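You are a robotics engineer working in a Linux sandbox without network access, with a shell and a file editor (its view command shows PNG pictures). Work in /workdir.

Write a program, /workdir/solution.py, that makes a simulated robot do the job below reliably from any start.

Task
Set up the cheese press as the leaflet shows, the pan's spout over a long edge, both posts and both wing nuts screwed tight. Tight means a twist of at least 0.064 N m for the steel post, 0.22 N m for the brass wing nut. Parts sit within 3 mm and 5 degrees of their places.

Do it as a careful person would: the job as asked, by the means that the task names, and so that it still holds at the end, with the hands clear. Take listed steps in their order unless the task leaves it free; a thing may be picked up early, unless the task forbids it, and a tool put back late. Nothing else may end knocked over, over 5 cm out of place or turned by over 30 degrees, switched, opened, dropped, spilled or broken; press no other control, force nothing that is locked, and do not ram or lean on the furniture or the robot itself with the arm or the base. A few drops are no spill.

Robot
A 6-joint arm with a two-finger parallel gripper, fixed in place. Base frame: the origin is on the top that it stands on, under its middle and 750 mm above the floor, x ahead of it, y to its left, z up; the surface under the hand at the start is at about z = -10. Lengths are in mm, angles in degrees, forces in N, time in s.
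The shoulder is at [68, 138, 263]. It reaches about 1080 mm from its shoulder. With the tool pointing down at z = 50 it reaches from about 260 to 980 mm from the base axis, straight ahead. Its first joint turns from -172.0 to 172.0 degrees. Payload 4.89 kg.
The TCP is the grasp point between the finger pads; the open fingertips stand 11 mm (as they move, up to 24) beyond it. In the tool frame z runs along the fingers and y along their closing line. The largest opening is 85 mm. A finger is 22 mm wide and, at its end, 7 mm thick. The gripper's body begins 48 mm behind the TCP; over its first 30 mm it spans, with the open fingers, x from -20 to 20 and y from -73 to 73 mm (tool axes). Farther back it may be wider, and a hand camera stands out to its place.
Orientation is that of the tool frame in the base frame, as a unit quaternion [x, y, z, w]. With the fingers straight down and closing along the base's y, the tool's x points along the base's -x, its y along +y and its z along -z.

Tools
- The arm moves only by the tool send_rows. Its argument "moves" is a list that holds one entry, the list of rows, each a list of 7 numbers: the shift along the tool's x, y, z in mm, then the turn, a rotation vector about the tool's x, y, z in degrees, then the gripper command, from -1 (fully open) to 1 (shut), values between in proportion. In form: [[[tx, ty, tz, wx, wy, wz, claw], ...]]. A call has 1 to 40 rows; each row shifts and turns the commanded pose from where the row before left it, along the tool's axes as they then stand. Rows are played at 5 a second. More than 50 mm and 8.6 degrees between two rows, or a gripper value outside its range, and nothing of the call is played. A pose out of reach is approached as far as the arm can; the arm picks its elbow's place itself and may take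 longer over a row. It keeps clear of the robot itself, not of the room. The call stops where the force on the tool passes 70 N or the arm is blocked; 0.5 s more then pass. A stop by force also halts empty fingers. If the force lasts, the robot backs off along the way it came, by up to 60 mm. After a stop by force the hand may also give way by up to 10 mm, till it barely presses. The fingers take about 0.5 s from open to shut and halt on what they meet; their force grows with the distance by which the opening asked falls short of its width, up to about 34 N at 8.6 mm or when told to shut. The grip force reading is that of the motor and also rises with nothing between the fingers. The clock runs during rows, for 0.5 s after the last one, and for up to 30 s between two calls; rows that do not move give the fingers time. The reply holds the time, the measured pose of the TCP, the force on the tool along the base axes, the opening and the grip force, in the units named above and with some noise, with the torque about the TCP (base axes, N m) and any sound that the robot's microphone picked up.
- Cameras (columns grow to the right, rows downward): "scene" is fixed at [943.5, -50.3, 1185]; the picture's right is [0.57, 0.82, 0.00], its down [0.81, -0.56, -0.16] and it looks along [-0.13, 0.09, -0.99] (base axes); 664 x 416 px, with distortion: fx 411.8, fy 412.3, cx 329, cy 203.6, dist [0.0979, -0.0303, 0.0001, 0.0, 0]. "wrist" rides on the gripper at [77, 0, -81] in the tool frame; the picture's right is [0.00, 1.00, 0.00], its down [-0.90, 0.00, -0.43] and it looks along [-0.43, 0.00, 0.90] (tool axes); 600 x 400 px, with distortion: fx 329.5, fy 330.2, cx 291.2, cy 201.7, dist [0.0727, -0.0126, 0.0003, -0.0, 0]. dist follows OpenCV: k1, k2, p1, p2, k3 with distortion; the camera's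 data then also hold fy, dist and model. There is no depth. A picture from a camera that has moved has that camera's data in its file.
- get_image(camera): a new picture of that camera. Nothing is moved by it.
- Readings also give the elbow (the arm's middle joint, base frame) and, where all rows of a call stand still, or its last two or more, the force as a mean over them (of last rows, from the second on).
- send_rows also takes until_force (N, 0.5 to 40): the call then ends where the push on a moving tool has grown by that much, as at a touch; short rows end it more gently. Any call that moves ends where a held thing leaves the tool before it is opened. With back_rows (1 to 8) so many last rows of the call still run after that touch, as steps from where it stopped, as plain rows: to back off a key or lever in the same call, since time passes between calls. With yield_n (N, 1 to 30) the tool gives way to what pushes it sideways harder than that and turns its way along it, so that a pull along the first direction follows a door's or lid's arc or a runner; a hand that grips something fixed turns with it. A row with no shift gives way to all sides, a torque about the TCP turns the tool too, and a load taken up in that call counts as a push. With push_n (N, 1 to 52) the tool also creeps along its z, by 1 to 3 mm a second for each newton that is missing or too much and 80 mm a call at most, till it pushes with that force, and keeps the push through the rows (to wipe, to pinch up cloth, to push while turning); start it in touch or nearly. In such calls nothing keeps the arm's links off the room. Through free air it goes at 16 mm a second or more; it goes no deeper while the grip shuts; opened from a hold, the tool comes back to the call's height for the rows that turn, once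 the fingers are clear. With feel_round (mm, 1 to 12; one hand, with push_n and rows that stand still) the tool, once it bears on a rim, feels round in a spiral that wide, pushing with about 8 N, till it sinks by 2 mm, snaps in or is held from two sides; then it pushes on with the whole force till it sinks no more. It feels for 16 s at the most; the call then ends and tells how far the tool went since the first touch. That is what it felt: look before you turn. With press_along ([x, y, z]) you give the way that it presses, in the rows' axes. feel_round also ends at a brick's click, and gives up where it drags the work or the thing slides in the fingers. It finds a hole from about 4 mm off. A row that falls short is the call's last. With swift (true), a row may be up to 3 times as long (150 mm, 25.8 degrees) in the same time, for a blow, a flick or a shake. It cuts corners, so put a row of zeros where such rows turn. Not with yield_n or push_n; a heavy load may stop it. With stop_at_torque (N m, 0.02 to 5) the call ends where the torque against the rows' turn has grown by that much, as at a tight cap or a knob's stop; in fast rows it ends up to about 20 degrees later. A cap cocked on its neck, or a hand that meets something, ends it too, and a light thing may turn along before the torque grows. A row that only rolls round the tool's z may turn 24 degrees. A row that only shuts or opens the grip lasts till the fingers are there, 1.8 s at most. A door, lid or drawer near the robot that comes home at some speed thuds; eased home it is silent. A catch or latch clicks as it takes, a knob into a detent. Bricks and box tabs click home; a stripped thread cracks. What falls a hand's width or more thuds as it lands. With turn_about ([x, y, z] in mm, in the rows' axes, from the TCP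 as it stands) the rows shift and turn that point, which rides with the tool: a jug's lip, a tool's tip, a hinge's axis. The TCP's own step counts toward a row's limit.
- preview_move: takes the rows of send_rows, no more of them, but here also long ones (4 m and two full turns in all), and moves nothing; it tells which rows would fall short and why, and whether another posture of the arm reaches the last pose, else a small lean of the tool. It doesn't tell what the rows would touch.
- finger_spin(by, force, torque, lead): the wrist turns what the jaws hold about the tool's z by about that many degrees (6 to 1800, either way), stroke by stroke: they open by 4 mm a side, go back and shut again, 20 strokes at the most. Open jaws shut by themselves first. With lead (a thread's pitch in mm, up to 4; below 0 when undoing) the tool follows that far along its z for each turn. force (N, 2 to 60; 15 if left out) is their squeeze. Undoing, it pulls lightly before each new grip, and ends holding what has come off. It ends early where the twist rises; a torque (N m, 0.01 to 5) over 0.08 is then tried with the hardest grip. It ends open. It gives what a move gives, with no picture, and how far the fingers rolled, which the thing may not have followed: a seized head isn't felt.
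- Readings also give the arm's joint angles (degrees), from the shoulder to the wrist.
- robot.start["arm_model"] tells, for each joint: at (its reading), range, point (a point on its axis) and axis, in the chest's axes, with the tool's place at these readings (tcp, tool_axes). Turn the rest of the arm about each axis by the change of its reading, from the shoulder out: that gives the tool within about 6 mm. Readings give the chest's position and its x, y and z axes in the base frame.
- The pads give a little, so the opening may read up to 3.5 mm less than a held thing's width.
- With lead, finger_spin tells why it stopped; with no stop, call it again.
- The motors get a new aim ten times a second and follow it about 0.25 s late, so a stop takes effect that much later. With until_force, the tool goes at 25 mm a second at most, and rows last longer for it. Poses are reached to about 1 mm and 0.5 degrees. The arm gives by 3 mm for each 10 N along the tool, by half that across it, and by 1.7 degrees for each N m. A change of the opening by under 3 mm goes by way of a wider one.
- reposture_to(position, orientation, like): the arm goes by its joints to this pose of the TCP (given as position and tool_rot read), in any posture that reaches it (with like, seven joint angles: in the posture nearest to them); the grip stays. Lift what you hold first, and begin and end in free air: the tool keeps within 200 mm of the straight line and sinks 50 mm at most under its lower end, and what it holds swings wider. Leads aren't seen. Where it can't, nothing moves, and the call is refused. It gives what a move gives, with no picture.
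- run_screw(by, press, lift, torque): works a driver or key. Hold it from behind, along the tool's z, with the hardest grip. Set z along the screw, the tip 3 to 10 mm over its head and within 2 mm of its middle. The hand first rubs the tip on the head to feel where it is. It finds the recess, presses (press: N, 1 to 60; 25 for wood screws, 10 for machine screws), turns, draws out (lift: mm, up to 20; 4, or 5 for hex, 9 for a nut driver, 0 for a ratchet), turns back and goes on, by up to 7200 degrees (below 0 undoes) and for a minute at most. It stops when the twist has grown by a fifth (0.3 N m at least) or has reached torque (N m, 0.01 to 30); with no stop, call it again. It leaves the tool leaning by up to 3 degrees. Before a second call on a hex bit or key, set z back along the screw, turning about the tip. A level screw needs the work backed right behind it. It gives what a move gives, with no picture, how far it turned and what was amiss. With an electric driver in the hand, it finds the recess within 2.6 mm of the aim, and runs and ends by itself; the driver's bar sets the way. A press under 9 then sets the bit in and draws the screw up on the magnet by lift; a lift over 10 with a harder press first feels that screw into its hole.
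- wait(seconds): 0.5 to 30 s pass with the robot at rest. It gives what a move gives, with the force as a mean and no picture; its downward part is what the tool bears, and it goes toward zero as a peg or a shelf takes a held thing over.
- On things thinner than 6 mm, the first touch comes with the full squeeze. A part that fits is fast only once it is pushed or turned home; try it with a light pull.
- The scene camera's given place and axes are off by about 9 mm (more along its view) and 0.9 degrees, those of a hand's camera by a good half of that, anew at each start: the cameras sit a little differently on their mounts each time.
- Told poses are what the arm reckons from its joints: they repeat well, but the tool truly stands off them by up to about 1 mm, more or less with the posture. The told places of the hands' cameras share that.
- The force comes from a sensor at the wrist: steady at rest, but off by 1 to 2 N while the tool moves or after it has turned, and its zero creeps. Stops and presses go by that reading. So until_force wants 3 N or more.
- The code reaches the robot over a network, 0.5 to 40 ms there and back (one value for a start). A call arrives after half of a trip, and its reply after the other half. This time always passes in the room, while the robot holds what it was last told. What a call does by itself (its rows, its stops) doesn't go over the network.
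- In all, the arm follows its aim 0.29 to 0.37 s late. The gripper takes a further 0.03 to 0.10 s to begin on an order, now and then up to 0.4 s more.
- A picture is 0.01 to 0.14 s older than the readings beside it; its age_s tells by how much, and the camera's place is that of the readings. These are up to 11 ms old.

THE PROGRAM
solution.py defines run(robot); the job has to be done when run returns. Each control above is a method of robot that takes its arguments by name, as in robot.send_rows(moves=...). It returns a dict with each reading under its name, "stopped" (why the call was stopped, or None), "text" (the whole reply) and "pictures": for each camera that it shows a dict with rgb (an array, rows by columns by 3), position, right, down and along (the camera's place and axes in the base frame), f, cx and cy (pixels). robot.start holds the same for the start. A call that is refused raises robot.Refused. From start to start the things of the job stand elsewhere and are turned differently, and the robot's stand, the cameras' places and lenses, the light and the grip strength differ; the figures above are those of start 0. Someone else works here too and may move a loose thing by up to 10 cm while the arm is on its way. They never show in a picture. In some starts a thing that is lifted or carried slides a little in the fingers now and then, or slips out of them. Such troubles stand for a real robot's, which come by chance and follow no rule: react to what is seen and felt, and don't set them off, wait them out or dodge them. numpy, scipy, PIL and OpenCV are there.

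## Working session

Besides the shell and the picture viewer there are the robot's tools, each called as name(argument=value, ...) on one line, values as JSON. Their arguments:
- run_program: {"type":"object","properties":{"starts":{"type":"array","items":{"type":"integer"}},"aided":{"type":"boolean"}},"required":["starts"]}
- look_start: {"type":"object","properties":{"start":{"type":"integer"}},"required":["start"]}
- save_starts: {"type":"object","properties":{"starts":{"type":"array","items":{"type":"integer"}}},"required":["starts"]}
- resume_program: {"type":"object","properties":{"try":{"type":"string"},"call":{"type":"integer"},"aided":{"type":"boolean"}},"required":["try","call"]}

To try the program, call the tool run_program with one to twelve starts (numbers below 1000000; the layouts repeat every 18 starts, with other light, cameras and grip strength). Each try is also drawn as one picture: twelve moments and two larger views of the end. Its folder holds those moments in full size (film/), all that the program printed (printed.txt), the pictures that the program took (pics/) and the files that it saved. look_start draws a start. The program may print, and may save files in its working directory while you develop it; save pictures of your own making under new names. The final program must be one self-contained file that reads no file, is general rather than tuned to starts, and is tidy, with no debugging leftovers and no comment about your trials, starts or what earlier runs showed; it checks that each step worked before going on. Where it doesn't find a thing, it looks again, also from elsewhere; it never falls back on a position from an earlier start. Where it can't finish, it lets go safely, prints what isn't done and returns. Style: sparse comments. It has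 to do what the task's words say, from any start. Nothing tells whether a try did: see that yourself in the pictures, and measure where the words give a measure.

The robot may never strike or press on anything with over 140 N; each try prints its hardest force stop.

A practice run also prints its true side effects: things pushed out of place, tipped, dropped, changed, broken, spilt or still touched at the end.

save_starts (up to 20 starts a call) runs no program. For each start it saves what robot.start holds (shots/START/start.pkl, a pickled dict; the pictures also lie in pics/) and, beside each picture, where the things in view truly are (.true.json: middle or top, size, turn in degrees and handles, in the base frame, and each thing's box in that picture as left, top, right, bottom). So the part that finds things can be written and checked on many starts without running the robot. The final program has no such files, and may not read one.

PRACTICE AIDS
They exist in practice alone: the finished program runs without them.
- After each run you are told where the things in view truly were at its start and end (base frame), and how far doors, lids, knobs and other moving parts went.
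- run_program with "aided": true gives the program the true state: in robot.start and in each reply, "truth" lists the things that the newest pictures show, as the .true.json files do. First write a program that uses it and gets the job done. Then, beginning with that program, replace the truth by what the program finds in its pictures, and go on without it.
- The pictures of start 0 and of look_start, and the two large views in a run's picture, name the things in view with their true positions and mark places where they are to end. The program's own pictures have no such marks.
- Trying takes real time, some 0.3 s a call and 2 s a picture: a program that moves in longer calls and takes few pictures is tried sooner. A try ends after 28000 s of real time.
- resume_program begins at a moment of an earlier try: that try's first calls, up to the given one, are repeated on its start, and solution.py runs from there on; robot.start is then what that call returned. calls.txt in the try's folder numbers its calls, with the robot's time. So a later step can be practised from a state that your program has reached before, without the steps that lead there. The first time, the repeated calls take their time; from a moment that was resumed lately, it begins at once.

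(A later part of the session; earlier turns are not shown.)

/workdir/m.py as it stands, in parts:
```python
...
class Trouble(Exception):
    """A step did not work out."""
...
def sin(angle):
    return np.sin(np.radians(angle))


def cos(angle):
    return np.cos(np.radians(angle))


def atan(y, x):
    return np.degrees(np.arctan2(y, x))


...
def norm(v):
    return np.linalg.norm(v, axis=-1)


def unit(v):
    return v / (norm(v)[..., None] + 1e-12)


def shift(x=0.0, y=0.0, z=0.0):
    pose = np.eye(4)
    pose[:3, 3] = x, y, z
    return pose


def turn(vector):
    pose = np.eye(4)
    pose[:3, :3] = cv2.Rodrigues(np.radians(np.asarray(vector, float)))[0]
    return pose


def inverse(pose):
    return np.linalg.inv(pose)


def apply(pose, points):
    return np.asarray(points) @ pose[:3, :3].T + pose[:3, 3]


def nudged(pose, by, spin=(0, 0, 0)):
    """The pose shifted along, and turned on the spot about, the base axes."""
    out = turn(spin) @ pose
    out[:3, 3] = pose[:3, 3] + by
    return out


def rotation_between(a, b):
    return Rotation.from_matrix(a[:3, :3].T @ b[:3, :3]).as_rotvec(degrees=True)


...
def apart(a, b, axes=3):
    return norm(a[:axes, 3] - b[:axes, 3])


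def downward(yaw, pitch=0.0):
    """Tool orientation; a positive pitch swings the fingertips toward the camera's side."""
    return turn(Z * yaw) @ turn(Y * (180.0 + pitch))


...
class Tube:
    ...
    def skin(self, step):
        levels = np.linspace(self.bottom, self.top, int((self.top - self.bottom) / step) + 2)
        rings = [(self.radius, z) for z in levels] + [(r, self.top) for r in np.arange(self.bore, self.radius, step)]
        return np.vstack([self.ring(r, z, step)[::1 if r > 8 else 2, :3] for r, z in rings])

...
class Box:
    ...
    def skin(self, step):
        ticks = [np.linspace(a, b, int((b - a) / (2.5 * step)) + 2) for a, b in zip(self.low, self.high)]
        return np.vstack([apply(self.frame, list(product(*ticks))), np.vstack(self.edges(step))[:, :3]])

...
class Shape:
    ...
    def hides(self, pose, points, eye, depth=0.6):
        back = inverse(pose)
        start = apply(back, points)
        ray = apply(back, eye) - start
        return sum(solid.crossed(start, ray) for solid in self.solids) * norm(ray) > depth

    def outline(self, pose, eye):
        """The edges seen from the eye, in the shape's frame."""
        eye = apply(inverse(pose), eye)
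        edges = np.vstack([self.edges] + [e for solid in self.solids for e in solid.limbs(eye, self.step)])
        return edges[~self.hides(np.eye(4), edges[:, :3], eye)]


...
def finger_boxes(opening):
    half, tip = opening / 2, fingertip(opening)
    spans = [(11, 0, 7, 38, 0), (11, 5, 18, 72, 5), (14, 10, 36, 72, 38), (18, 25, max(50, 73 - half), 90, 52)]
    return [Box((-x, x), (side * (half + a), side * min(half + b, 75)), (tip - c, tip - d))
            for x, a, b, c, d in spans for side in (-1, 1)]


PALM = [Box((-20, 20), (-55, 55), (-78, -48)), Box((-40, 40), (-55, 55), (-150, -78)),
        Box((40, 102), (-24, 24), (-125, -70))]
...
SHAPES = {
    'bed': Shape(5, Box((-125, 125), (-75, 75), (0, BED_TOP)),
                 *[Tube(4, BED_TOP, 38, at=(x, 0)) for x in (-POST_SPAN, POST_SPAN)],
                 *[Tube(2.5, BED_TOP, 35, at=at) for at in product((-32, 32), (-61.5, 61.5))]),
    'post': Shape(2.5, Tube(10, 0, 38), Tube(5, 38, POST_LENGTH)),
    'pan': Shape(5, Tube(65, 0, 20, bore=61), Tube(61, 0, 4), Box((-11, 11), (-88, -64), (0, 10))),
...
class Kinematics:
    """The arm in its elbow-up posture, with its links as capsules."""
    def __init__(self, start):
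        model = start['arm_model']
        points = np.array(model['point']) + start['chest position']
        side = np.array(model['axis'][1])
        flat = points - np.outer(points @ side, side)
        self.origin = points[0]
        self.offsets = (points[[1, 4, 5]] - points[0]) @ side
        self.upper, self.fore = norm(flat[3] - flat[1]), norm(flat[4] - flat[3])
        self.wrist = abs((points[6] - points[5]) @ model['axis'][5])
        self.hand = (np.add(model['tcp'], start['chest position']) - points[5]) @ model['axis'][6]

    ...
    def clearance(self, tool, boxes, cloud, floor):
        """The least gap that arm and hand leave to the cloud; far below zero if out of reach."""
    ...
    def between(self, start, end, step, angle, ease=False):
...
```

```bash
cd /workdir; cat > src/b_vision.py <<'EOF'


# ---------------------------------------------------------------- vision

MOUNT = shift(77, 0, -81.5) @ turn(Y * -25.48) @ turn(Z * 90)
Sighting = namedtuple('Sighting', 'pose score seen')


def told_pose(picture):
    pose = shift(*picture['position'])
    axes = np.column_stack([picture['right'], picture['down'], picture['along']])
    pose[:3, :3] = Rotation.from_matrix(axes).as_matrix()
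    return pose


def sample(image, pixels):
    grid = np.asarray(pixels, np.float32).reshape(len(pixels), -1, 2)
    values = cv2.remap(image, grid, None, cv2.INTER_LINEAR, borderMode=cv2.BORDER_REPLICATE)
    return values.reshape(*np.shape(pixels)[:-1], *image.shape[2:])


def edge_field(image, grain):
    """Per pixel, the edge normal's doubled angle as a vector whose length tends to 1 at clear edges."""
    gx, gy = (cv2.Scharr(image, cv2.CV_32F, *order) / 32 for order in ((1, 0), (0, 1)))
    xx, yy, xy = (gx * gx).mean(2), (gy * gy).mean(2), (gx * gy).mean(2)
    return np.dstack([xx - yy, 2 * xy]) / (xx + yy + np.float32(grain ** 2))[..., None]


class Camera:
    def __init__(self, mount):
        self.mount = mount


class View:
    """A picture with the pose of what carries its camera, and the boxes there that block it."""

    def __init__(self, picture, carrier, camera, blinds=()):
        self.carrier, self.camera, self.rgb = carrier, camera, picture['rgb']
        self.focal = np.array([picture['f'], picture.get('fy', picture['f'])])
        self.centre = np.array([picture['cx'], picture['cy']])
        self.lens = picture.get('dist', np.zeros(5))
        self.image = cv2.GaussianBlur(np.sqrt(self.rgb.astype(np.float32) + 40) * 28, (0, 0), 0.6)
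        self.free = np.zeros(self.rgb.shape[:2], np.float32)
        self.free[4:-3, 3:-3] = 1
        for box in blinds:
            points = apply(carrier, box.skin(8))
            pixels = self.project(points[apply(inverse(self.pose), points)[:, 2] > 20])
            if len(pixels) > 2:
                cv2.fillConvexPoly(self.free, cv2.convexHull(pixels.clip(-3000, 3000).astype(np.int32)), 0)
        self.free = cv2.erode(self.free, np.ones((5, 5)))
        slope = np.sqrt((np.diff(self.image, axis=0)[:, 1:] ** 2 + np.diff(self.image, axis=1)[1:] ** 2).mean(2))
        self.grain = 1.2 + 1.2 * np.percentile(slope, 40)
        self.field = edge_field(self.image, self.grain)

    @property
    def pose(self):
        return self.carrier @ self.camera.mount

    @property
    def eye(self):
        return self.pose[:3, 3]

    def project(self, points, mount_change=None):
        pose = self.pose if mount_change is None else self.pose @ mount_change
        local = (points - pose[:3, 3]) @ pose[:3, :3]
        x, y = np.moveaxis(local[..., :2] / np.maximum(local[..., 2:], 1e-3), -1, 0).clip(-9, 9)
        k1, k2, p1, p2 = self.lens[:4]
        r = np.minimum(x * x + y * y, 1.6)
        gain = 1 + k1 * r + k2 * r * r + 2 * p1 * y + 2 * p2 * x
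        return np.stack([x * gain + p2 * r, y * gain + p1 * r], -1) * self.focal + self.centre

    def shows(self, points):
        return sample(self.free, self.project(points)) > 0.5

    def visible(self, shape, pose, others):
        """The shape's edges that this picture can show, and their share of its outline."""
        edges = shape.outline(pose, self.eye)
        points = apply(pose, edges[:, :3])
        keep = self.shows(points)
        for other, place in others:
            keep &= ~other.hides(place, points, self.eye, 2.0)
        return edges[keep], keep.mean()

    def trace(self, edges, pose, reach, mount_change=None):
        """For each model edge: its pixel, its normal, the way to the picture's edge and that edge's clarity."""
        points = apply(pose, edges[:, :3])
        pixels = self.project(points, mount_change)
        along = unit(self.project(points + 0.3 * edges[:, 3:] @ pose[:3, :3].T, mount_change) - pixels)
        normal = along[:, ::-1] * [1, -1]
        steps = np.arange(-reach - 1, reach + 1.1, 0.5)
        line = pixels[:, None] + steps[:, None] * normal[:, None]
        profile = sum(sample(self.image, line + k * along[:, None]) for k in (-1, 0, 1)) / 3
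        slope = np.sqrt(((profile[:, 2:] - profile[:, :-2]) ** 2).mean(2))
        left, mid, right = slope[:, :-2], slope[:, 1:-1], slope[:, 2:]
        doubled = np.column_stack([normal[:, 0] ** 2 - normal[:, 1] ** 2, 2 * normal[:, 0] * normal[:, 1]])
        clarity = (sample(self.field, line[:, 2:-2]) * doubled[:, None]).sum(2).clip(0) * (mid >= left) * (mid > right)
        ways = steps[2:-2] + (0.25 * (right - left) / np.maximum(2 * mid - left - right, 1e-6)).clip(-0.3, 0.3)
        best = np.arange(len(edges)), (clarity * mid ** 0.25 * np.exp(-(ways / reach) ** 2)).argmax(1)
        return pixels, normal, ways[best], clarity[best]


def adjust(tracks, spread, reaches):
    """Robust least squares on the distances between model edges and picture edges.

    A track is (view, shape, place, others), where place maps the parameters to the shape's pose
    and to a change of the camera's mount. spread is how far each parameter is expected to move.
    """
    spread = np.array(spread, float)
    values = np.zeros(len(spread))
    for reach in reaches:
        normal_matrix, pull = np.diag(spread ** -2.0), -values / spread ** 2
        for view, shape, place, others in tracks:
            pose, change = place(values)
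            edges, _ = view.visible(shape, pose, others)
            if len(edges) < 6:
                continue
            pixels, normal, way, clarity = view.trace(edges, pose, reach, change)
            moved = [place(values + d) for d in np.eye(len(values)) * 0.02]
            slopes = np.column_stack([((view.project(apply(p, edges[:, :3]), c) - pixels) * normal).sum(1) / 0.02
                                      for p, c in moved])
            weight = clarity ** 2 / (1 + (way / (0.4 * reach)) ** 2) ** 2
            normal_matrix += slopes.T * weight @ slopes
            pull += slopes.T @ (weight * way)
        values += np.linalg.solve(normal_matrix, pull)
    return values


def judge(views, shape, pose, others=()):
    """How well the picture that agrees least bears the pose out."""
    scores, shares = [], []
    for view in views:
        edges, share = view.visible(shape, pose, others)
        shares.append(share)
        if len(edges) >= 10:
            _, _, way, clarity = view.trace(edges, pose, 2)
            scores.append(np.mean(clarity * np.exp(-(way / 1.3) ** 2)))
    return Sighting(pose, min(scores, default=0.0), max(shares))


def fit(views, shape, pose, others=(), spread=(5, 5, 1, 0, 0, 5), reaches=(4, 3, 3, 2, 2, 2), frame=None):
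    """Refines a pose by shifts along and turns about the frame's axes (by default the base's, at the shape)."""
    frame = shift(*apply(pose, shape.middle)) if frame is None else frame
    free, local = np.flatnonzero(spread), inverse(frame) @ pose

    def place(values):
        full = np.zeros(6)
        full[free] = values
        return frame @ shift(*full[:3]) @ turn(full[3:]) @ local, None
    values = adjust([(view, shape, place, others) for view in views], np.array(spread)[free], reaches)
    return judge(views, shape, place(values)[0], others)


def search(view, shape, stances, centre, span, count=6):
    """The likeliest poses for a shape that stands in one of the stances within span of the centre."""
    eye = view.eye
    level = np.mean([apply(stance, shape.middle)[2] for stance in stances])
    depth = eye[2] - level
    pitch = max(norm(eye - [*centre[:2], level]) / view.focal[0], shape.step / 3)
    top = max(apply(stance, shape.bounds.corners)[:, 2].max() for stance in stances)
    if eye[2] - top < 40:
        return []
    margin = span + max(abs(apply(stance, shape.bounds.corners)[:, :2]).max() for stance in stances)
    limits = np.array([(centre[:2] + s * margin - eye[:2]) * depth / (eye[2] - z)
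                       for s in (-1, 1) for z in (top, 2 * level - top)]).clip(-2.5 * depth, 2.5 * depth)
    corner = limits.min(0)
    xs, ys = (np.arange(a, b + 4 * pitch, pitch) for a, b in zip(corner, limits.max(0)))
    pixels = view.project(eye + np.dstack([*np.meshgrid(xs, ys), np.full((len(ys), len(xs)), -depth)]))
    blur = 0.4 * norm(pixels[len(ys) // 2, len(xs) // 2] - pixels[len(ys) // 2, len(xs) // 2 + 1])
    field = edge_field(sample(cv2.GaussianBlur(view.image, (0, 0), np.clip(blur, 0.2, 3)), pixels), 1.3 * view.grain)
    bins = np.array([cv2.dilate((field @ np.float32([cos(45 * k), sin(45 * k)])).clip(0) ** 2, np.ones((2, 2)))
                     for k in range(8)])
    bins = np.where(sample(view.free, pixels) > 0.5, bins - 0.4 * np.roll(bins, 4, 0), np.float32(0.15))

    stride = 1.5 * pitch
    ticks = np.arange(-span, span + stride, stride)
    tile = max(8, int(depth * (0.12 if top - level > 50 else 0.35) / stride))
    tiles = np.array_split(np.arange(len(ticks)), -(-len(ticks) // tile))
    scores = np.zeros((len(ticks), len(ticks)), np.float32)
    chosen = np.zeros(scores.shape, int)
    for rows, columns in product(tiles, tiles):
        gx, gy = centre[0] + ticks[columns], centre[1] + ticks[rows]
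        if not view.shows(np.array(list(product(gx[::max(1, len(gx) // 3)], gy[::max(1, len(gy) // 3)], [level])))).any():
            continue
        window = np.s_[rows[0]:rows[-1] + 1, columns[0]:columns[-1] + 1]
        for index, stance in enumerate(stances):
            edges = shape.outline(shift(gx.mean(), gy.mean()) @ stance, eye)
            edges = edges[np.linspace(0, len(edges) - 1, min(len(edges), 80)).astype(int)]
            points, tangents = apply(stance, edges[:, :3]) - eye, edges[:, 3:] @ stance[:3, :3].T
            flat = tangents[:, :2] - (points[:, :2] + [gx.mean(), gy.mean()]) * tangents[:, 2:] / points[:, 2:]
            which = np.round(atan(flat[:, 0], -flat[:, 1]) / 22.5).astype(int) % 8
            gain = -depth / points[:, 2:]
            ix = (((points[:, :1] + gx) * gain - corner[0]) / pitch + 1).astype(np.int32).clip(0, len(xs) - 1)
            iy = (((points[:, 1:2] + gy) * gain - corner[1]) / pitch + 1).astype(np.int32).clip(0, len(ys) - 1)
            found = bins.take(((which[:, None] * len(ys) + iy) * len(xs))[:, :, None] + ix[:, None, :]).mean(0)
            chosen[window][found > scores[window]] = index
            scores[window] = np.maximum(scores[window], found)
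    poses, gap = [], max(2, int(0.2 * min(shape.radius, 60) / stride))
    while len(poses) < count and scores.max() > 0.17:
        row, column = np.unravel_index(scores.argmax(), scores.shape)
        poses.append(shift(centre[0] + ticks[column], centre[1] + ticks[row]) @ stances[chosen[row, column]])
        scores[max(0, row - gap):row + gap + 1, max(0, column - gap):column + gap + 1] = 0
    return poses


def calibrate(views, bed):
    """Fits the hand camera's mount and the bed's pose to pictures of the bed from several sides."""
    camera = views[0].camera
    start = inverse(camera.mount) @ MOUNT

    def place(values):
        return nudged(bed, values[6:9], Z * values[9]), start @ shift(*values[:3]) @ turn(values[3:6])
    values = adjust([(view, SHAPES['bed'], place, ()) for view in views],
                    [4] * 3 + [0.6] * 3 + [30] * 3 + [5], (14, 12, 9, 6, 4, 3, 2, 2, 2))
    bed, change = place(values)
    camera.mount = camera.mount @ change
    return judge(views, SHAPES['bed'], bed)
EOF
cat > src/d_hand.py <<'EOF'


# ---------------------------------------------------------------- motion

class Dropped(Trouble):
    """The fingers have lost what they held."""


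class Arm:
    def __init__(self, robot):
        self.robot, self.reply = robot, robot.start
        self.kinematics = Kinematics(robot.start)
        self.camera = Camera(MOUNT)
        self.width = 85.0
        self.held_width = None

    @property
    def tool(self):
        pose = shift(*self.reply['position'])
        pose[:3, :3] = Rotation.from_quat(self.reply['tool_rot']).as_matrix()
        return pose

    @property
    def opening(self):
        return self.reply['opening']

    @property
    def force(self):
        return np.array(self.reply.get('mean force', self.reply['contact_force']))

    def call(self, control, **arguments):
        self.reply = getattr(self.robot, control)(**arguments)
        return self.reply

    def play(self, poses, hold=0, **options):
        """Runs through the poses; tells whether the run was cut short."""
        claw = float(np.clip(1 - 2 * self.width / 85, -1, 1))
        rows = [[*map(float, (inverse(a) @ b)[:3, 3]), *map(float, rotation_between(a, b)), claw]
                for a, b in zip([self.tool, *poses], poses)] + [[0.0] * 6 + [claw]] * hold
        for first in range(0, len(rows), 40):
            self.call('send_rows', moves=[rows[first:first + 40]], **options)
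            cut = bool(self.reply['stopped']) or 'out of reach' in self.reply['text']
            if self.held_width and self.opening < 0.4 * self.held_width:
                self.held_width = None
                raise Dropped('it left the fingers')
            if cut:
                return True
        return False

    def follow(self, waypoints, step=40.0, hold=0):
        poses = []
        for a, b in zip([self.tool, *waypoints], waypoints):
            rolling = norm(rotation_between(a, b)[:2]) < 0.01 and apart(a, b) < 0.01 and not self.held_width
            poses += self.kinematics.between(a, b, step, 20 if rolling else 8, ease=True)
        if self.play(poses, hold):
            raise Trouble(f"the arm was held up: {self.reply['stopped'] or 'out of reach'}")

    def settle(self, goal, within=0.25):
        for _ in range(3):
            if apart(self.tool, goal, 2) < within and norm(rotation_between(self.tool, goal)) < 0.2:
                return
            self.follow([goal], hold=1)

    def probe(self, by, force, step=1.0):
        """Shifts the tool until it meets something; tells whether it did."""
        return self.play(self.kinematics.between(self.tool, nudged(self.tool, by), step, 8), until_force=force)

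    def grip(self, width, hold=1):
        self.width, self.held_width = width, None
        self.play([], hold)

    def wrist_view(self):
        picture = self.robot.get_image(camera='wrist')['pictures']['wrist']
        tool = told_pose(picture) @ inverse(MOUNT)
        tool[:3, 3] = self.reply['position']
        return View(picture, tool, self.camera, finger_boxes(self.opening))

    def scene_view(self):
        picture = self.robot.get_image(camera='scene')['pictures']['scene']
        return View(picture, told_pose(picture), Camera(np.eye(4)))

    def raised(self, pose, z, pull):
        """The pose at another height, drawn in toward the base by pull or as far as reach needs."""
        inward = unit((self.kinematics.origin - pose[:3, 3]) * [1, 1, 0])
        for extra in range(0, 300, 10):
            out = nudged(pose, inward * (pull + extra) + Z * (z - pose[2, 3]))
            posture = self.kinematics.posture(out)
            if posture and posture.bend > 18:
                return out
        return nudged(pose, Z * (z - pose[2, 3]))

    def route(self, goal, boxes, cloud, floor, margin=14.0):
        """Waypoints up, across and down to the goal, as low as leaves the margin; None if there are none."""
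        start = self.tool

        def gap(pose):
            return self.kinematics.clearance(pose, boxes, cloud, floor)

        def hang(pose):
            return pose[2, 3] - min(apply(pose, box.corners)[:, 2].min() for box in boxes)

        ends = [(end, min(gap(end), margin) - 1) for end in (start, goal)]

        def clear(a, b):
            poses = self.kinematics.between(a, b, 14, 7)
            return all(gap(pose) >= min(margin, *(max(least, -8) + 0.05 * apart(pose, end, 2) for end, least in ends))
                       for pose in poses[::4] + poses[2::4] + poses[1::2])

        lowest = max(start[2, 3], goal[2, 3])
        if apart(start, goal, 2) > 90:
            lowest = max(lowest, floor + 85 + max(hang(start), hang(goal)))
        elif clear(start, goal):
            return [goal]
        for rise, pull in sorted(product((0, 25, 50, 80, 120, 170, 230), (0, 70, 150)), key=sum):
            a, b = (self.raised(end, lowest + rise, pull * (norm(end[:2, 3]) > 600)) for end in (start, goal))
            if clear(a, b) and clear(start, a) and clear(b, goal):
                return [p for p, end in ((a, start), (b, goal)) if apart(p, end) > 2] + [goal]
        return None
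EOF
cat > build.sh <<'EOF'
#!/bin/bash
# usage: build.sh [dev tail]
cd /workdir; cat src/*.py > m.py; cp m.py solution.py; for f in "$@"; do cat dev/$f.py >> solution.py; done; python3 -c "import solution"
EOF
chmod +x build.sh
cat > dev/log.py <<'EOF'


import pickle, time, os, json
np.set_printoptions(precision=1, suppress=True, linewidth=200)
NAMES = {'marble press bed': 'bed', 'drip pan': 'pan', 'cheese mold': 'mold', 'follower disc': 'follower', 'pusher block': 'pusher',
         'maple press bar': 'bar', 'coil spring': 'spring', 'walnut yoke': 'yoke', 'brass washer': 'washer', 'steel post': 'post',
         'brass wing nut': 'nut', 'cheese press leaflet': 'leaflet'}
STD = {'text', 'truth', 'pictures', 'position', 'tool_rot', 'contact_force', 'torque', 'opening', 'finger_force', 'joint angles', 'elbow',
       'chest position', 'chest axes', 'time_s', "joints allow a turn about the tool's z of", 'mean force'}


class Logged:
    def __init__(self, robot):
        self.r, self.start, self.Refused, self.last = robot, robot.start, robot.Refused, robot.start
        self.n = 0
        self.f = open('log.txt', 'w')
        self.truth = robot.start.get('truth', [])
        self.job = None
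        pickle.dump(robot.start, open('start.pkl', 'wb'))

    def say(self, *a):
        print(*a, file=self.f, flush=True)

    def __getattr__(self, name):
        def call(**kw):
            import sys
            out = getattr(self.r, name)(**kw)
            self.n += 1
            fr, st = sys._getframe(1), []
            while fr and fr.f_code.co_name != 'run':
                st.append(fr.f_code.co_name); fr = fr.f_back
            st = [s for s in st if s not in ('call', 'play', 'wrist_view', 'wrapped')][:3]
            if name == 'get_image':
                self.truth = out.get('truth', [])
                o = dict(out, last={k: v for k, v in self.last.items() if k not in ('pictures', 'truth')}, stack=st)
                j = self.job
                if j:
                    o['state'] = j.dev_state()
                o['pictures'] = {c: dict(p, rgb=cv2.imencode('.png', p['rgb'])[1]) for c, p in out['pictures'].items()}
                pickle.dump(o, open(f'p{self.n:04d}.pkl', 'wb'))
                self.say(self.n, 'PIC', kw['camera'], '<'.join(st))
            else:
                self.last = out
                ex = ' '.join(f'{k[:40]}={str(v)[:70]}' for k, v in out.items() if k not in STD and v is not None and not k.startswith('stopped in'))
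                self.say(self.n, out.get('time_s'), '<'.join(st), *[f'{k}={v}' for k, v in kw.items() if k != 'moves'],
                         str([out.get('position'), 'F', out.get('mean force', out.get('contact_force')), 'tz', out['torque'][2], 'o', out['opening'], 'j6', out['joint angles'][6]]).replace(', ', ' ').replace("'", '')[1:-1], ex)
            return out
        return call
EOF
cat > dev/gather.py <<'EOF'


def run(robot):
    robot = Logged(robot)
    arm = Arm(robot)
    T = {t['name']: t for t in robot.start['truth']}
    b = T['marble press bed']; z0 = b['foot_top_z'][0]
    B = shift(*b['centre'][:2], z0) @ turn(Z * b['yaw'])
    arm.follow([nudged(arm.tool, Z * max(0, z0 + 340 - arm.tool[2, 3]))])

    def look(target, rolls, pitch, d):
        for roll in rolls:
            yaw = atan(target[1], target[0] - 60) - 11 - roll
            R = downward(yaw, pitch)
            goal = nudged(R, target - apply(R @ MOUNT, unit(np.array([0, -.1, 1])) * d))
            if arm.kinematics.clearance(goal, PALM, np.zeros((0, 3)), z0) > 0 and arm.kinematics.posture(goal).bend > 25:
                way = arm.route(goal, PALM, np.zeros((0, 3)), z0)
                if way:
                    arm.follow(way, hold=2); return arm.wrist_view()
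        print('no view', target)
    c = apply(B, [0, 0, 25])
    look(c, [0], 25, 400)
    arm.scene_view()
    look(apply(B, [-330, -40, 8]), [0, 60, 120, 160], 20, 420)
    look(apply(B, [310, -40, 8]), [0, 60, 120, 160], 20, 420)
    arm.scene_view()
    arm.follow([arm.raised(arm.tool, 420, 100)])
    look(apply(B, [0, 300, 130]), [160, 120, 60], 10, 450)
    look(c, [150], 15, 330); look(c, [75], -15, 330); look(c, [-30], 10, 330); look(c, [-130], 20, 320)
    look(c, [-90], 0, 240); look(c, [0], -20, 240); look(c, [0], 30, 220); look(c, [90], 5, 240)
EOF
./build.sh log gather
```

```text
(no output)
```

run_program(starts=[1,2,6,12], aided=true)

```text
start 1: the program ran to its end; ended at 53 s after 28 calls; force stops 0; side effects: none; picture: runs/010_start1/film.png
truly, at the start (base frame, mm): marble press bed middle [622.0, 94.0, 19.0], turned 42.0 degrees; drip pan middle [348.0, -269.0, 18.0], turned 45.0 degrees; cheese mold middle [522.0, -117.0, 43.0], turned 45.0 degrees; follower disc middle [389.0, -100.0, 25.0], turned 45.0 degrees; pusher block middle [462.0, -211.0, 31.0], turned 45.0 degrees; maple press bar middle [918.0, 185.0, 24.0], turned 45.0 degrees; coil spring middle [760.0, 201.0, 24.0], turned 45.0 degrees; coil spring middle [799.0, 240.0, 24.0], turned 45.0 degrees; walnut yoke middle [873.0, 230.0, 22.0], turned 45.0 degrees; brass washer middle [1032.0, 302.0, 18.0], turned 45.0 degrees; brass washer middle [989.0, 344.0, 18.0], turned 45.0 degrees; steel post middle [840.0, 376.0, 101.0], turned 45.0 degrees; brass wing nut middle [849.0, 290.0, 19.0], turned 45.0 degrees; steel post middle [897.0, 433.0, 101.0], turned 45.0 degrees; brass wing nut middle [909.0, 350.0, 19.0], turned 45.0 degrees; cheese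 press leaflet middle [329.0, 294.0, 133.0], turned 59.0 degrees
truly, at the end (base frame, mm): marble press bed middle [622.0, 94.0, 19.0], turned 42.0 degrees; drip pan middle [348.0, -269.0, 18.0], turned 45.0 degrees; cheese mold middle [522.0, -117.0, 43.0], turned 45.0 degrees; follower disc middle [389.0, -100.0, 25.0], turned 45.0 degrees; pusher block middle [462.0, -211.0, 31.0], turned 45.0 degrees; maple press bar middle [918.0, 185.0, 24.0], turned 45.0 degrees; coil spring middle [760.0, 201.0, 24.0], turned 45.0 degrees; coil spring middle [799.0, 240.0, 24.0], turned 45.0 degrees; walnut yoke middle [873.0, 230.0, 22.0], turned 45.0 degrees; brass washer middle [1032.0, 302.0, 18.0], turned 45.0 degrees; brass washer middle [989.0, 344.0, 18.0], turned 45.0 degrees; steel post middle [840.0, 376.0, 101.0], turned 45.0 degrees; brass wing nut middle [849.0, 290.0, 19.0], turned 45.0 degrees; steel post middle [897.0, 433.0, 101.0], turned 45.0 degrees; brass wing nut middle [909.0, 350.0, 19.0], turned 45.0 degrees; cheese press leaflet middle [359.0, 265.0, 133.0], turned 69.0 degrees

start 2: the program ran to its end; ended at 55 s after 26 calls; force stops 0; side effects: none; picture: runs/010_start2/film.png
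truly, at the start (base frame, mm): marble press bed middle [735.0, -50.0, 9.0], turned 90.0 degrees; drip pan middle [802.0, -496.0, 8.0], turned 93.0 degrees; cheese mold middle [803.0, -266.0, 33.0], turned 93.0 degrees; follower disc middle [702.0, -354.0, 15.0], turned 93.0 degrees; pusher block middle [834.0, -372.0, 21.0], turned 93.0 degrees; maple press bar middle [868.0, 230.0, 14.0], turned 90.0 degrees; coil spring middle [745.0, 130.0, 14.0], turned 90.0 degrees; coil spring middle [745.0, 185.0, 14.0], turned 90.0 degrees; walnut yoke middle [804.0, 230.0, 12.0], turned 90.0 degrees; brass washer middle [866.0, 393.0, 8.0], turned 90.0 degrees; brass washer middle [806.0, 393.0, 8.0], turned 90.0 degrees; steel post middle [678.0, 310.0, 91.0], turned 90.0 degrees; brass wing nut middle [745.0, 255.0, 9.0], turned 90.0 degrees; steel post middle [678.0, 390.0, 91.0], turned 90.0 degrees; brass wing nut middle [745.0, 340.0, 9.0], turned 90.0 degrees; cheese press leaflet middle [373.0, -7.0, 123.0], turned 109.0 degrees
truly, at the end (base frame, mm): marble press bed middle [735.0, -50.0, 9.0], turned 90.0 degrees; drip pan middle [802.0, -496.0, 8.0], turned 93.0 degrees; cheese mold middle [803.0, -266.0, 33.0], turned 93.0 degrees; follower disc middle [702.0, -354.0, 15.0], turned 93.0 degrees; pusher block middle [834.0, -372.0, 21.0], turned 93.0 degrees; maple press bar middle [868.0, 230.0, 14.0], turned 90.0 degrees; coil spring middle [745.0, 130.0, 14.0], turned 90.0 degrees; coil spring middle [745.0, 185.0, 14.0], turned 90.0 degrees; walnut yoke middle [804.0, 230.0, 12.0], turned 90.0 degrees; brass washer middle [866.0, 393.0, 8.0], turned 90.0 degrees; brass washer middle [806.0, 393.0, 8.0], turned 90.0 degrees; steel post middle [678.0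, 310.0, 91.0], turned 90.0 degrees; brass wing nut middle [745.0, 255.0, 9.0], turned 90.0 degrees; steel post middle [678.0, 390.0, 91.0], turned 90.0 degrees; brass wing nut middle [745.0, 340.0, 9.0], turned 90.0 degrees; press parts board middle [773.0, 265.0, 0.0], turned 90.0 degrees
no view [735. -50.  15.]

start 6: the program ran to its end; ended at 55 s after 26 calls; force stops 0; side effects: none; picture: runs/010_start6/film.png
truly, at the start (base frame, mm): marble press bed middle [733.0, -40.0, 9.0], turned 91.0 degrees; drip pan middle [797.0, -496.0, 8.0], turned 86.0 degrees; cheese mold middle [825.0, -268.0, 33.0], turned 86.0 degrees; follower disc middle [715.0, -343.0, 15.0], turned 86.0 degrees; pusher block middle [843.0, -377.0, 21.0], turned 86.0 degrees; maple press bar middle [868.0, 230.0, 14.0], turned 90.0 degrees; coil spring middle [745.0, 130.0, 14.0], turned 90.0 degrees; coil spring middle [745.0, 185.0, 14.0], turned 90.0 degrees; walnut yoke middle [804.0, 230.0, 12.0], turned 90.0 degrees; brass washer middle [866.0, 393.0, 8.0], turned 90.0 degrees; brass washer middle [806.0, 393.0, 8.0], turned 90.0 degrees; steel post middle [678.0, 310.0, 91.0], turned 90.0 degrees; brass wing nut middle [745.0, 255.0, 9.0], turned 90.0 degrees; steel post middle [678.0, 390.0, 91.0], turned 90.0 degrees; brass wing nut middle [745.0, 340.0, 9.0], turned 90.0 degrees; curd board middle [767.0, -386.0, -6.0], turned 86.0 degrees
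truly, at the end (base frame, mm): marble press bed middle [733.0, -40.0, 9.0], turned 91.0 degrees; drip pan middle [797.0, -496.0, 8.0], turned 86.0 degrees; cheese mold middle [825.0, -268.0, 33.0], turned 86.0 degrees; follower disc middle [715.0, -343.0, 15.0], turned 86.0 degrees; pusher block middle [843.0, -377.0, 21.0], turned 86.0 degrees; maple press bar middle [868.0, 230.0, 14.0], turned 90.0 degrees; coil spring middle [745.0, 130.0, 14.0], turned 90.0 degrees; coil spring middle [745.0, 185.0, 14.0], turned 90.0 degrees; walnut yoke middle [804.0, 230.0, 12.0], turned 90.0 degrees; brass washer middle [866.0, 393.0, 8.0], turned 90.0 degrees; brass washer middle [806.0, 393.0, 8.0], turned 90.0 degrees; steel post middle [678.0, 310.0, 91.0], turned 90.0 degrees; brass wing nut middle [745.0, 255.0, 9.0], turned 90.0 degrees; steel post middle [678.0, 390.0, 91.0], turned 90.0 degrees; brass wing nut middle [745.0, 340.0, 9.0], turned 90.0 degrees; press parts board middle [773.0, 265.0, 0.0], turned 90.0 degrees
no view [733. -40.  15.]

start 12: the program ran to its end; ended at 53 s after 28 calls; force stops 0; side effects: none; picture: runs/010_start12/film.png
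truly, at the start (base frame, mm): marble press bed middle [611.0, 106.0, 19.0], turned 48.0 degrees; drip pan middle [366.0, -287.0, 18.0], turned 49.0 degrees; cheese mold middle [529.0, -123.0, 43.0], turned 49.0 degrees; follower disc middle [396.0, -115.0, 25.0], turned 49.0 degrees; pusher block middle [476.0, -221.0, 31.0], turned 49.0 degrees; maple press bar middle [918.0, 185.0, 24.0], turned 45.0 degrees; coil spring middle [760.0, 202.0, 24.0], turned 45.0 degrees; coil spring middle [799.0, 240.0, 24.0], turned 45.0 degrees; walnut yoke middle [873.0, 231.0, 22.0], turned 45.0 degrees; brass washer middle [1032.0, 302.0, 18.0], turned 45.0 degrees; brass washer middle [989.0, 344.0, 18.0], turned 45.0 degrees; steel post middle [840.0, 376.0, 101.0], turned 45.0 degrees; brass wing nut middle [849.0, 290.0, 19.0], turned 45.0 degrees; steel post middle [897.0, 433.0, 101.0], turned 45.0 degrees; brass wing nut middle [909.0, 350.0, 19.0], turned 45.0 degrees; curd board middle [410.0, -182.0, 4.0], turned 49.0 degrees
truly, at the end (base frame, mm): marble press bed middle [611.0, 106.0, 19.0], turned 48.0 degrees; drip pan middle [366.0, -287.0, 18.0], turned 49.0 degrees; cheese mold middle [529.0, -123.0, 43.0], turned 49.0 degrees; follower disc middle [396.0, -115.0, 25.0], turned 49.0 degrees; pusher block middle [476.0, -221.0, 31.0], turned 49.0 degrees; maple press bar middle [918.0, 185.0, 24.0], turned 45.0 degrees; coil spring middle [760.0, 202.0, 24.0], turned 45.0 degrees; coil spring middle [799.0, 240.0, 24.0], turned 45.0 degrees; walnut yoke middle [873.0, 231.0, 22.0], turned 45.0 degrees; brass washer middle [1032.0, 302.0, 18.0], turned 45.0 degrees; brass washer middle [989.0, 344.0, 18.0], turned 45.0 degrees; steel post middle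 [840.0, 376.0, 101.0], turned 45.0 degrees; brass wing nut middle [849.0, 290.0, 19.0], turned 45.0 degrees; steel post middle [897.0, 433.0, 101.0], turned 45.0 degrees; brass wing nut middle [909.0, 350.0, 19.0], turned 45.0 degrees; cheese press leaflet middle [367.0, 321.0, 133.0], turned 51.0 degrees
```

```bash
cd /workdir && ls && cat build.sh && wc -l src/* dev/*
```

```text
ba0.py
build.sh
cal0.npy
dev
geo.py
lib0.py
m.py
meas.py
mont.py
pics
runs
shots
solution.py
src
start0
t.py
v
#!/bin/bash
# usage: build.sh [dev tail]
cd /workdir; cat src/*.py > m.py; cp m.py solution.py; for f in "$@"; do cat dev/$f.py >> solution.py; done; python3 -c "import solution"
  250 src/a_shapes.py
  216 src/b_vision.py
   81 src/c_arm.py
  118 src/d_hand.py
   30 dev/gather.py
   48 dev/log.py
  743 total
```

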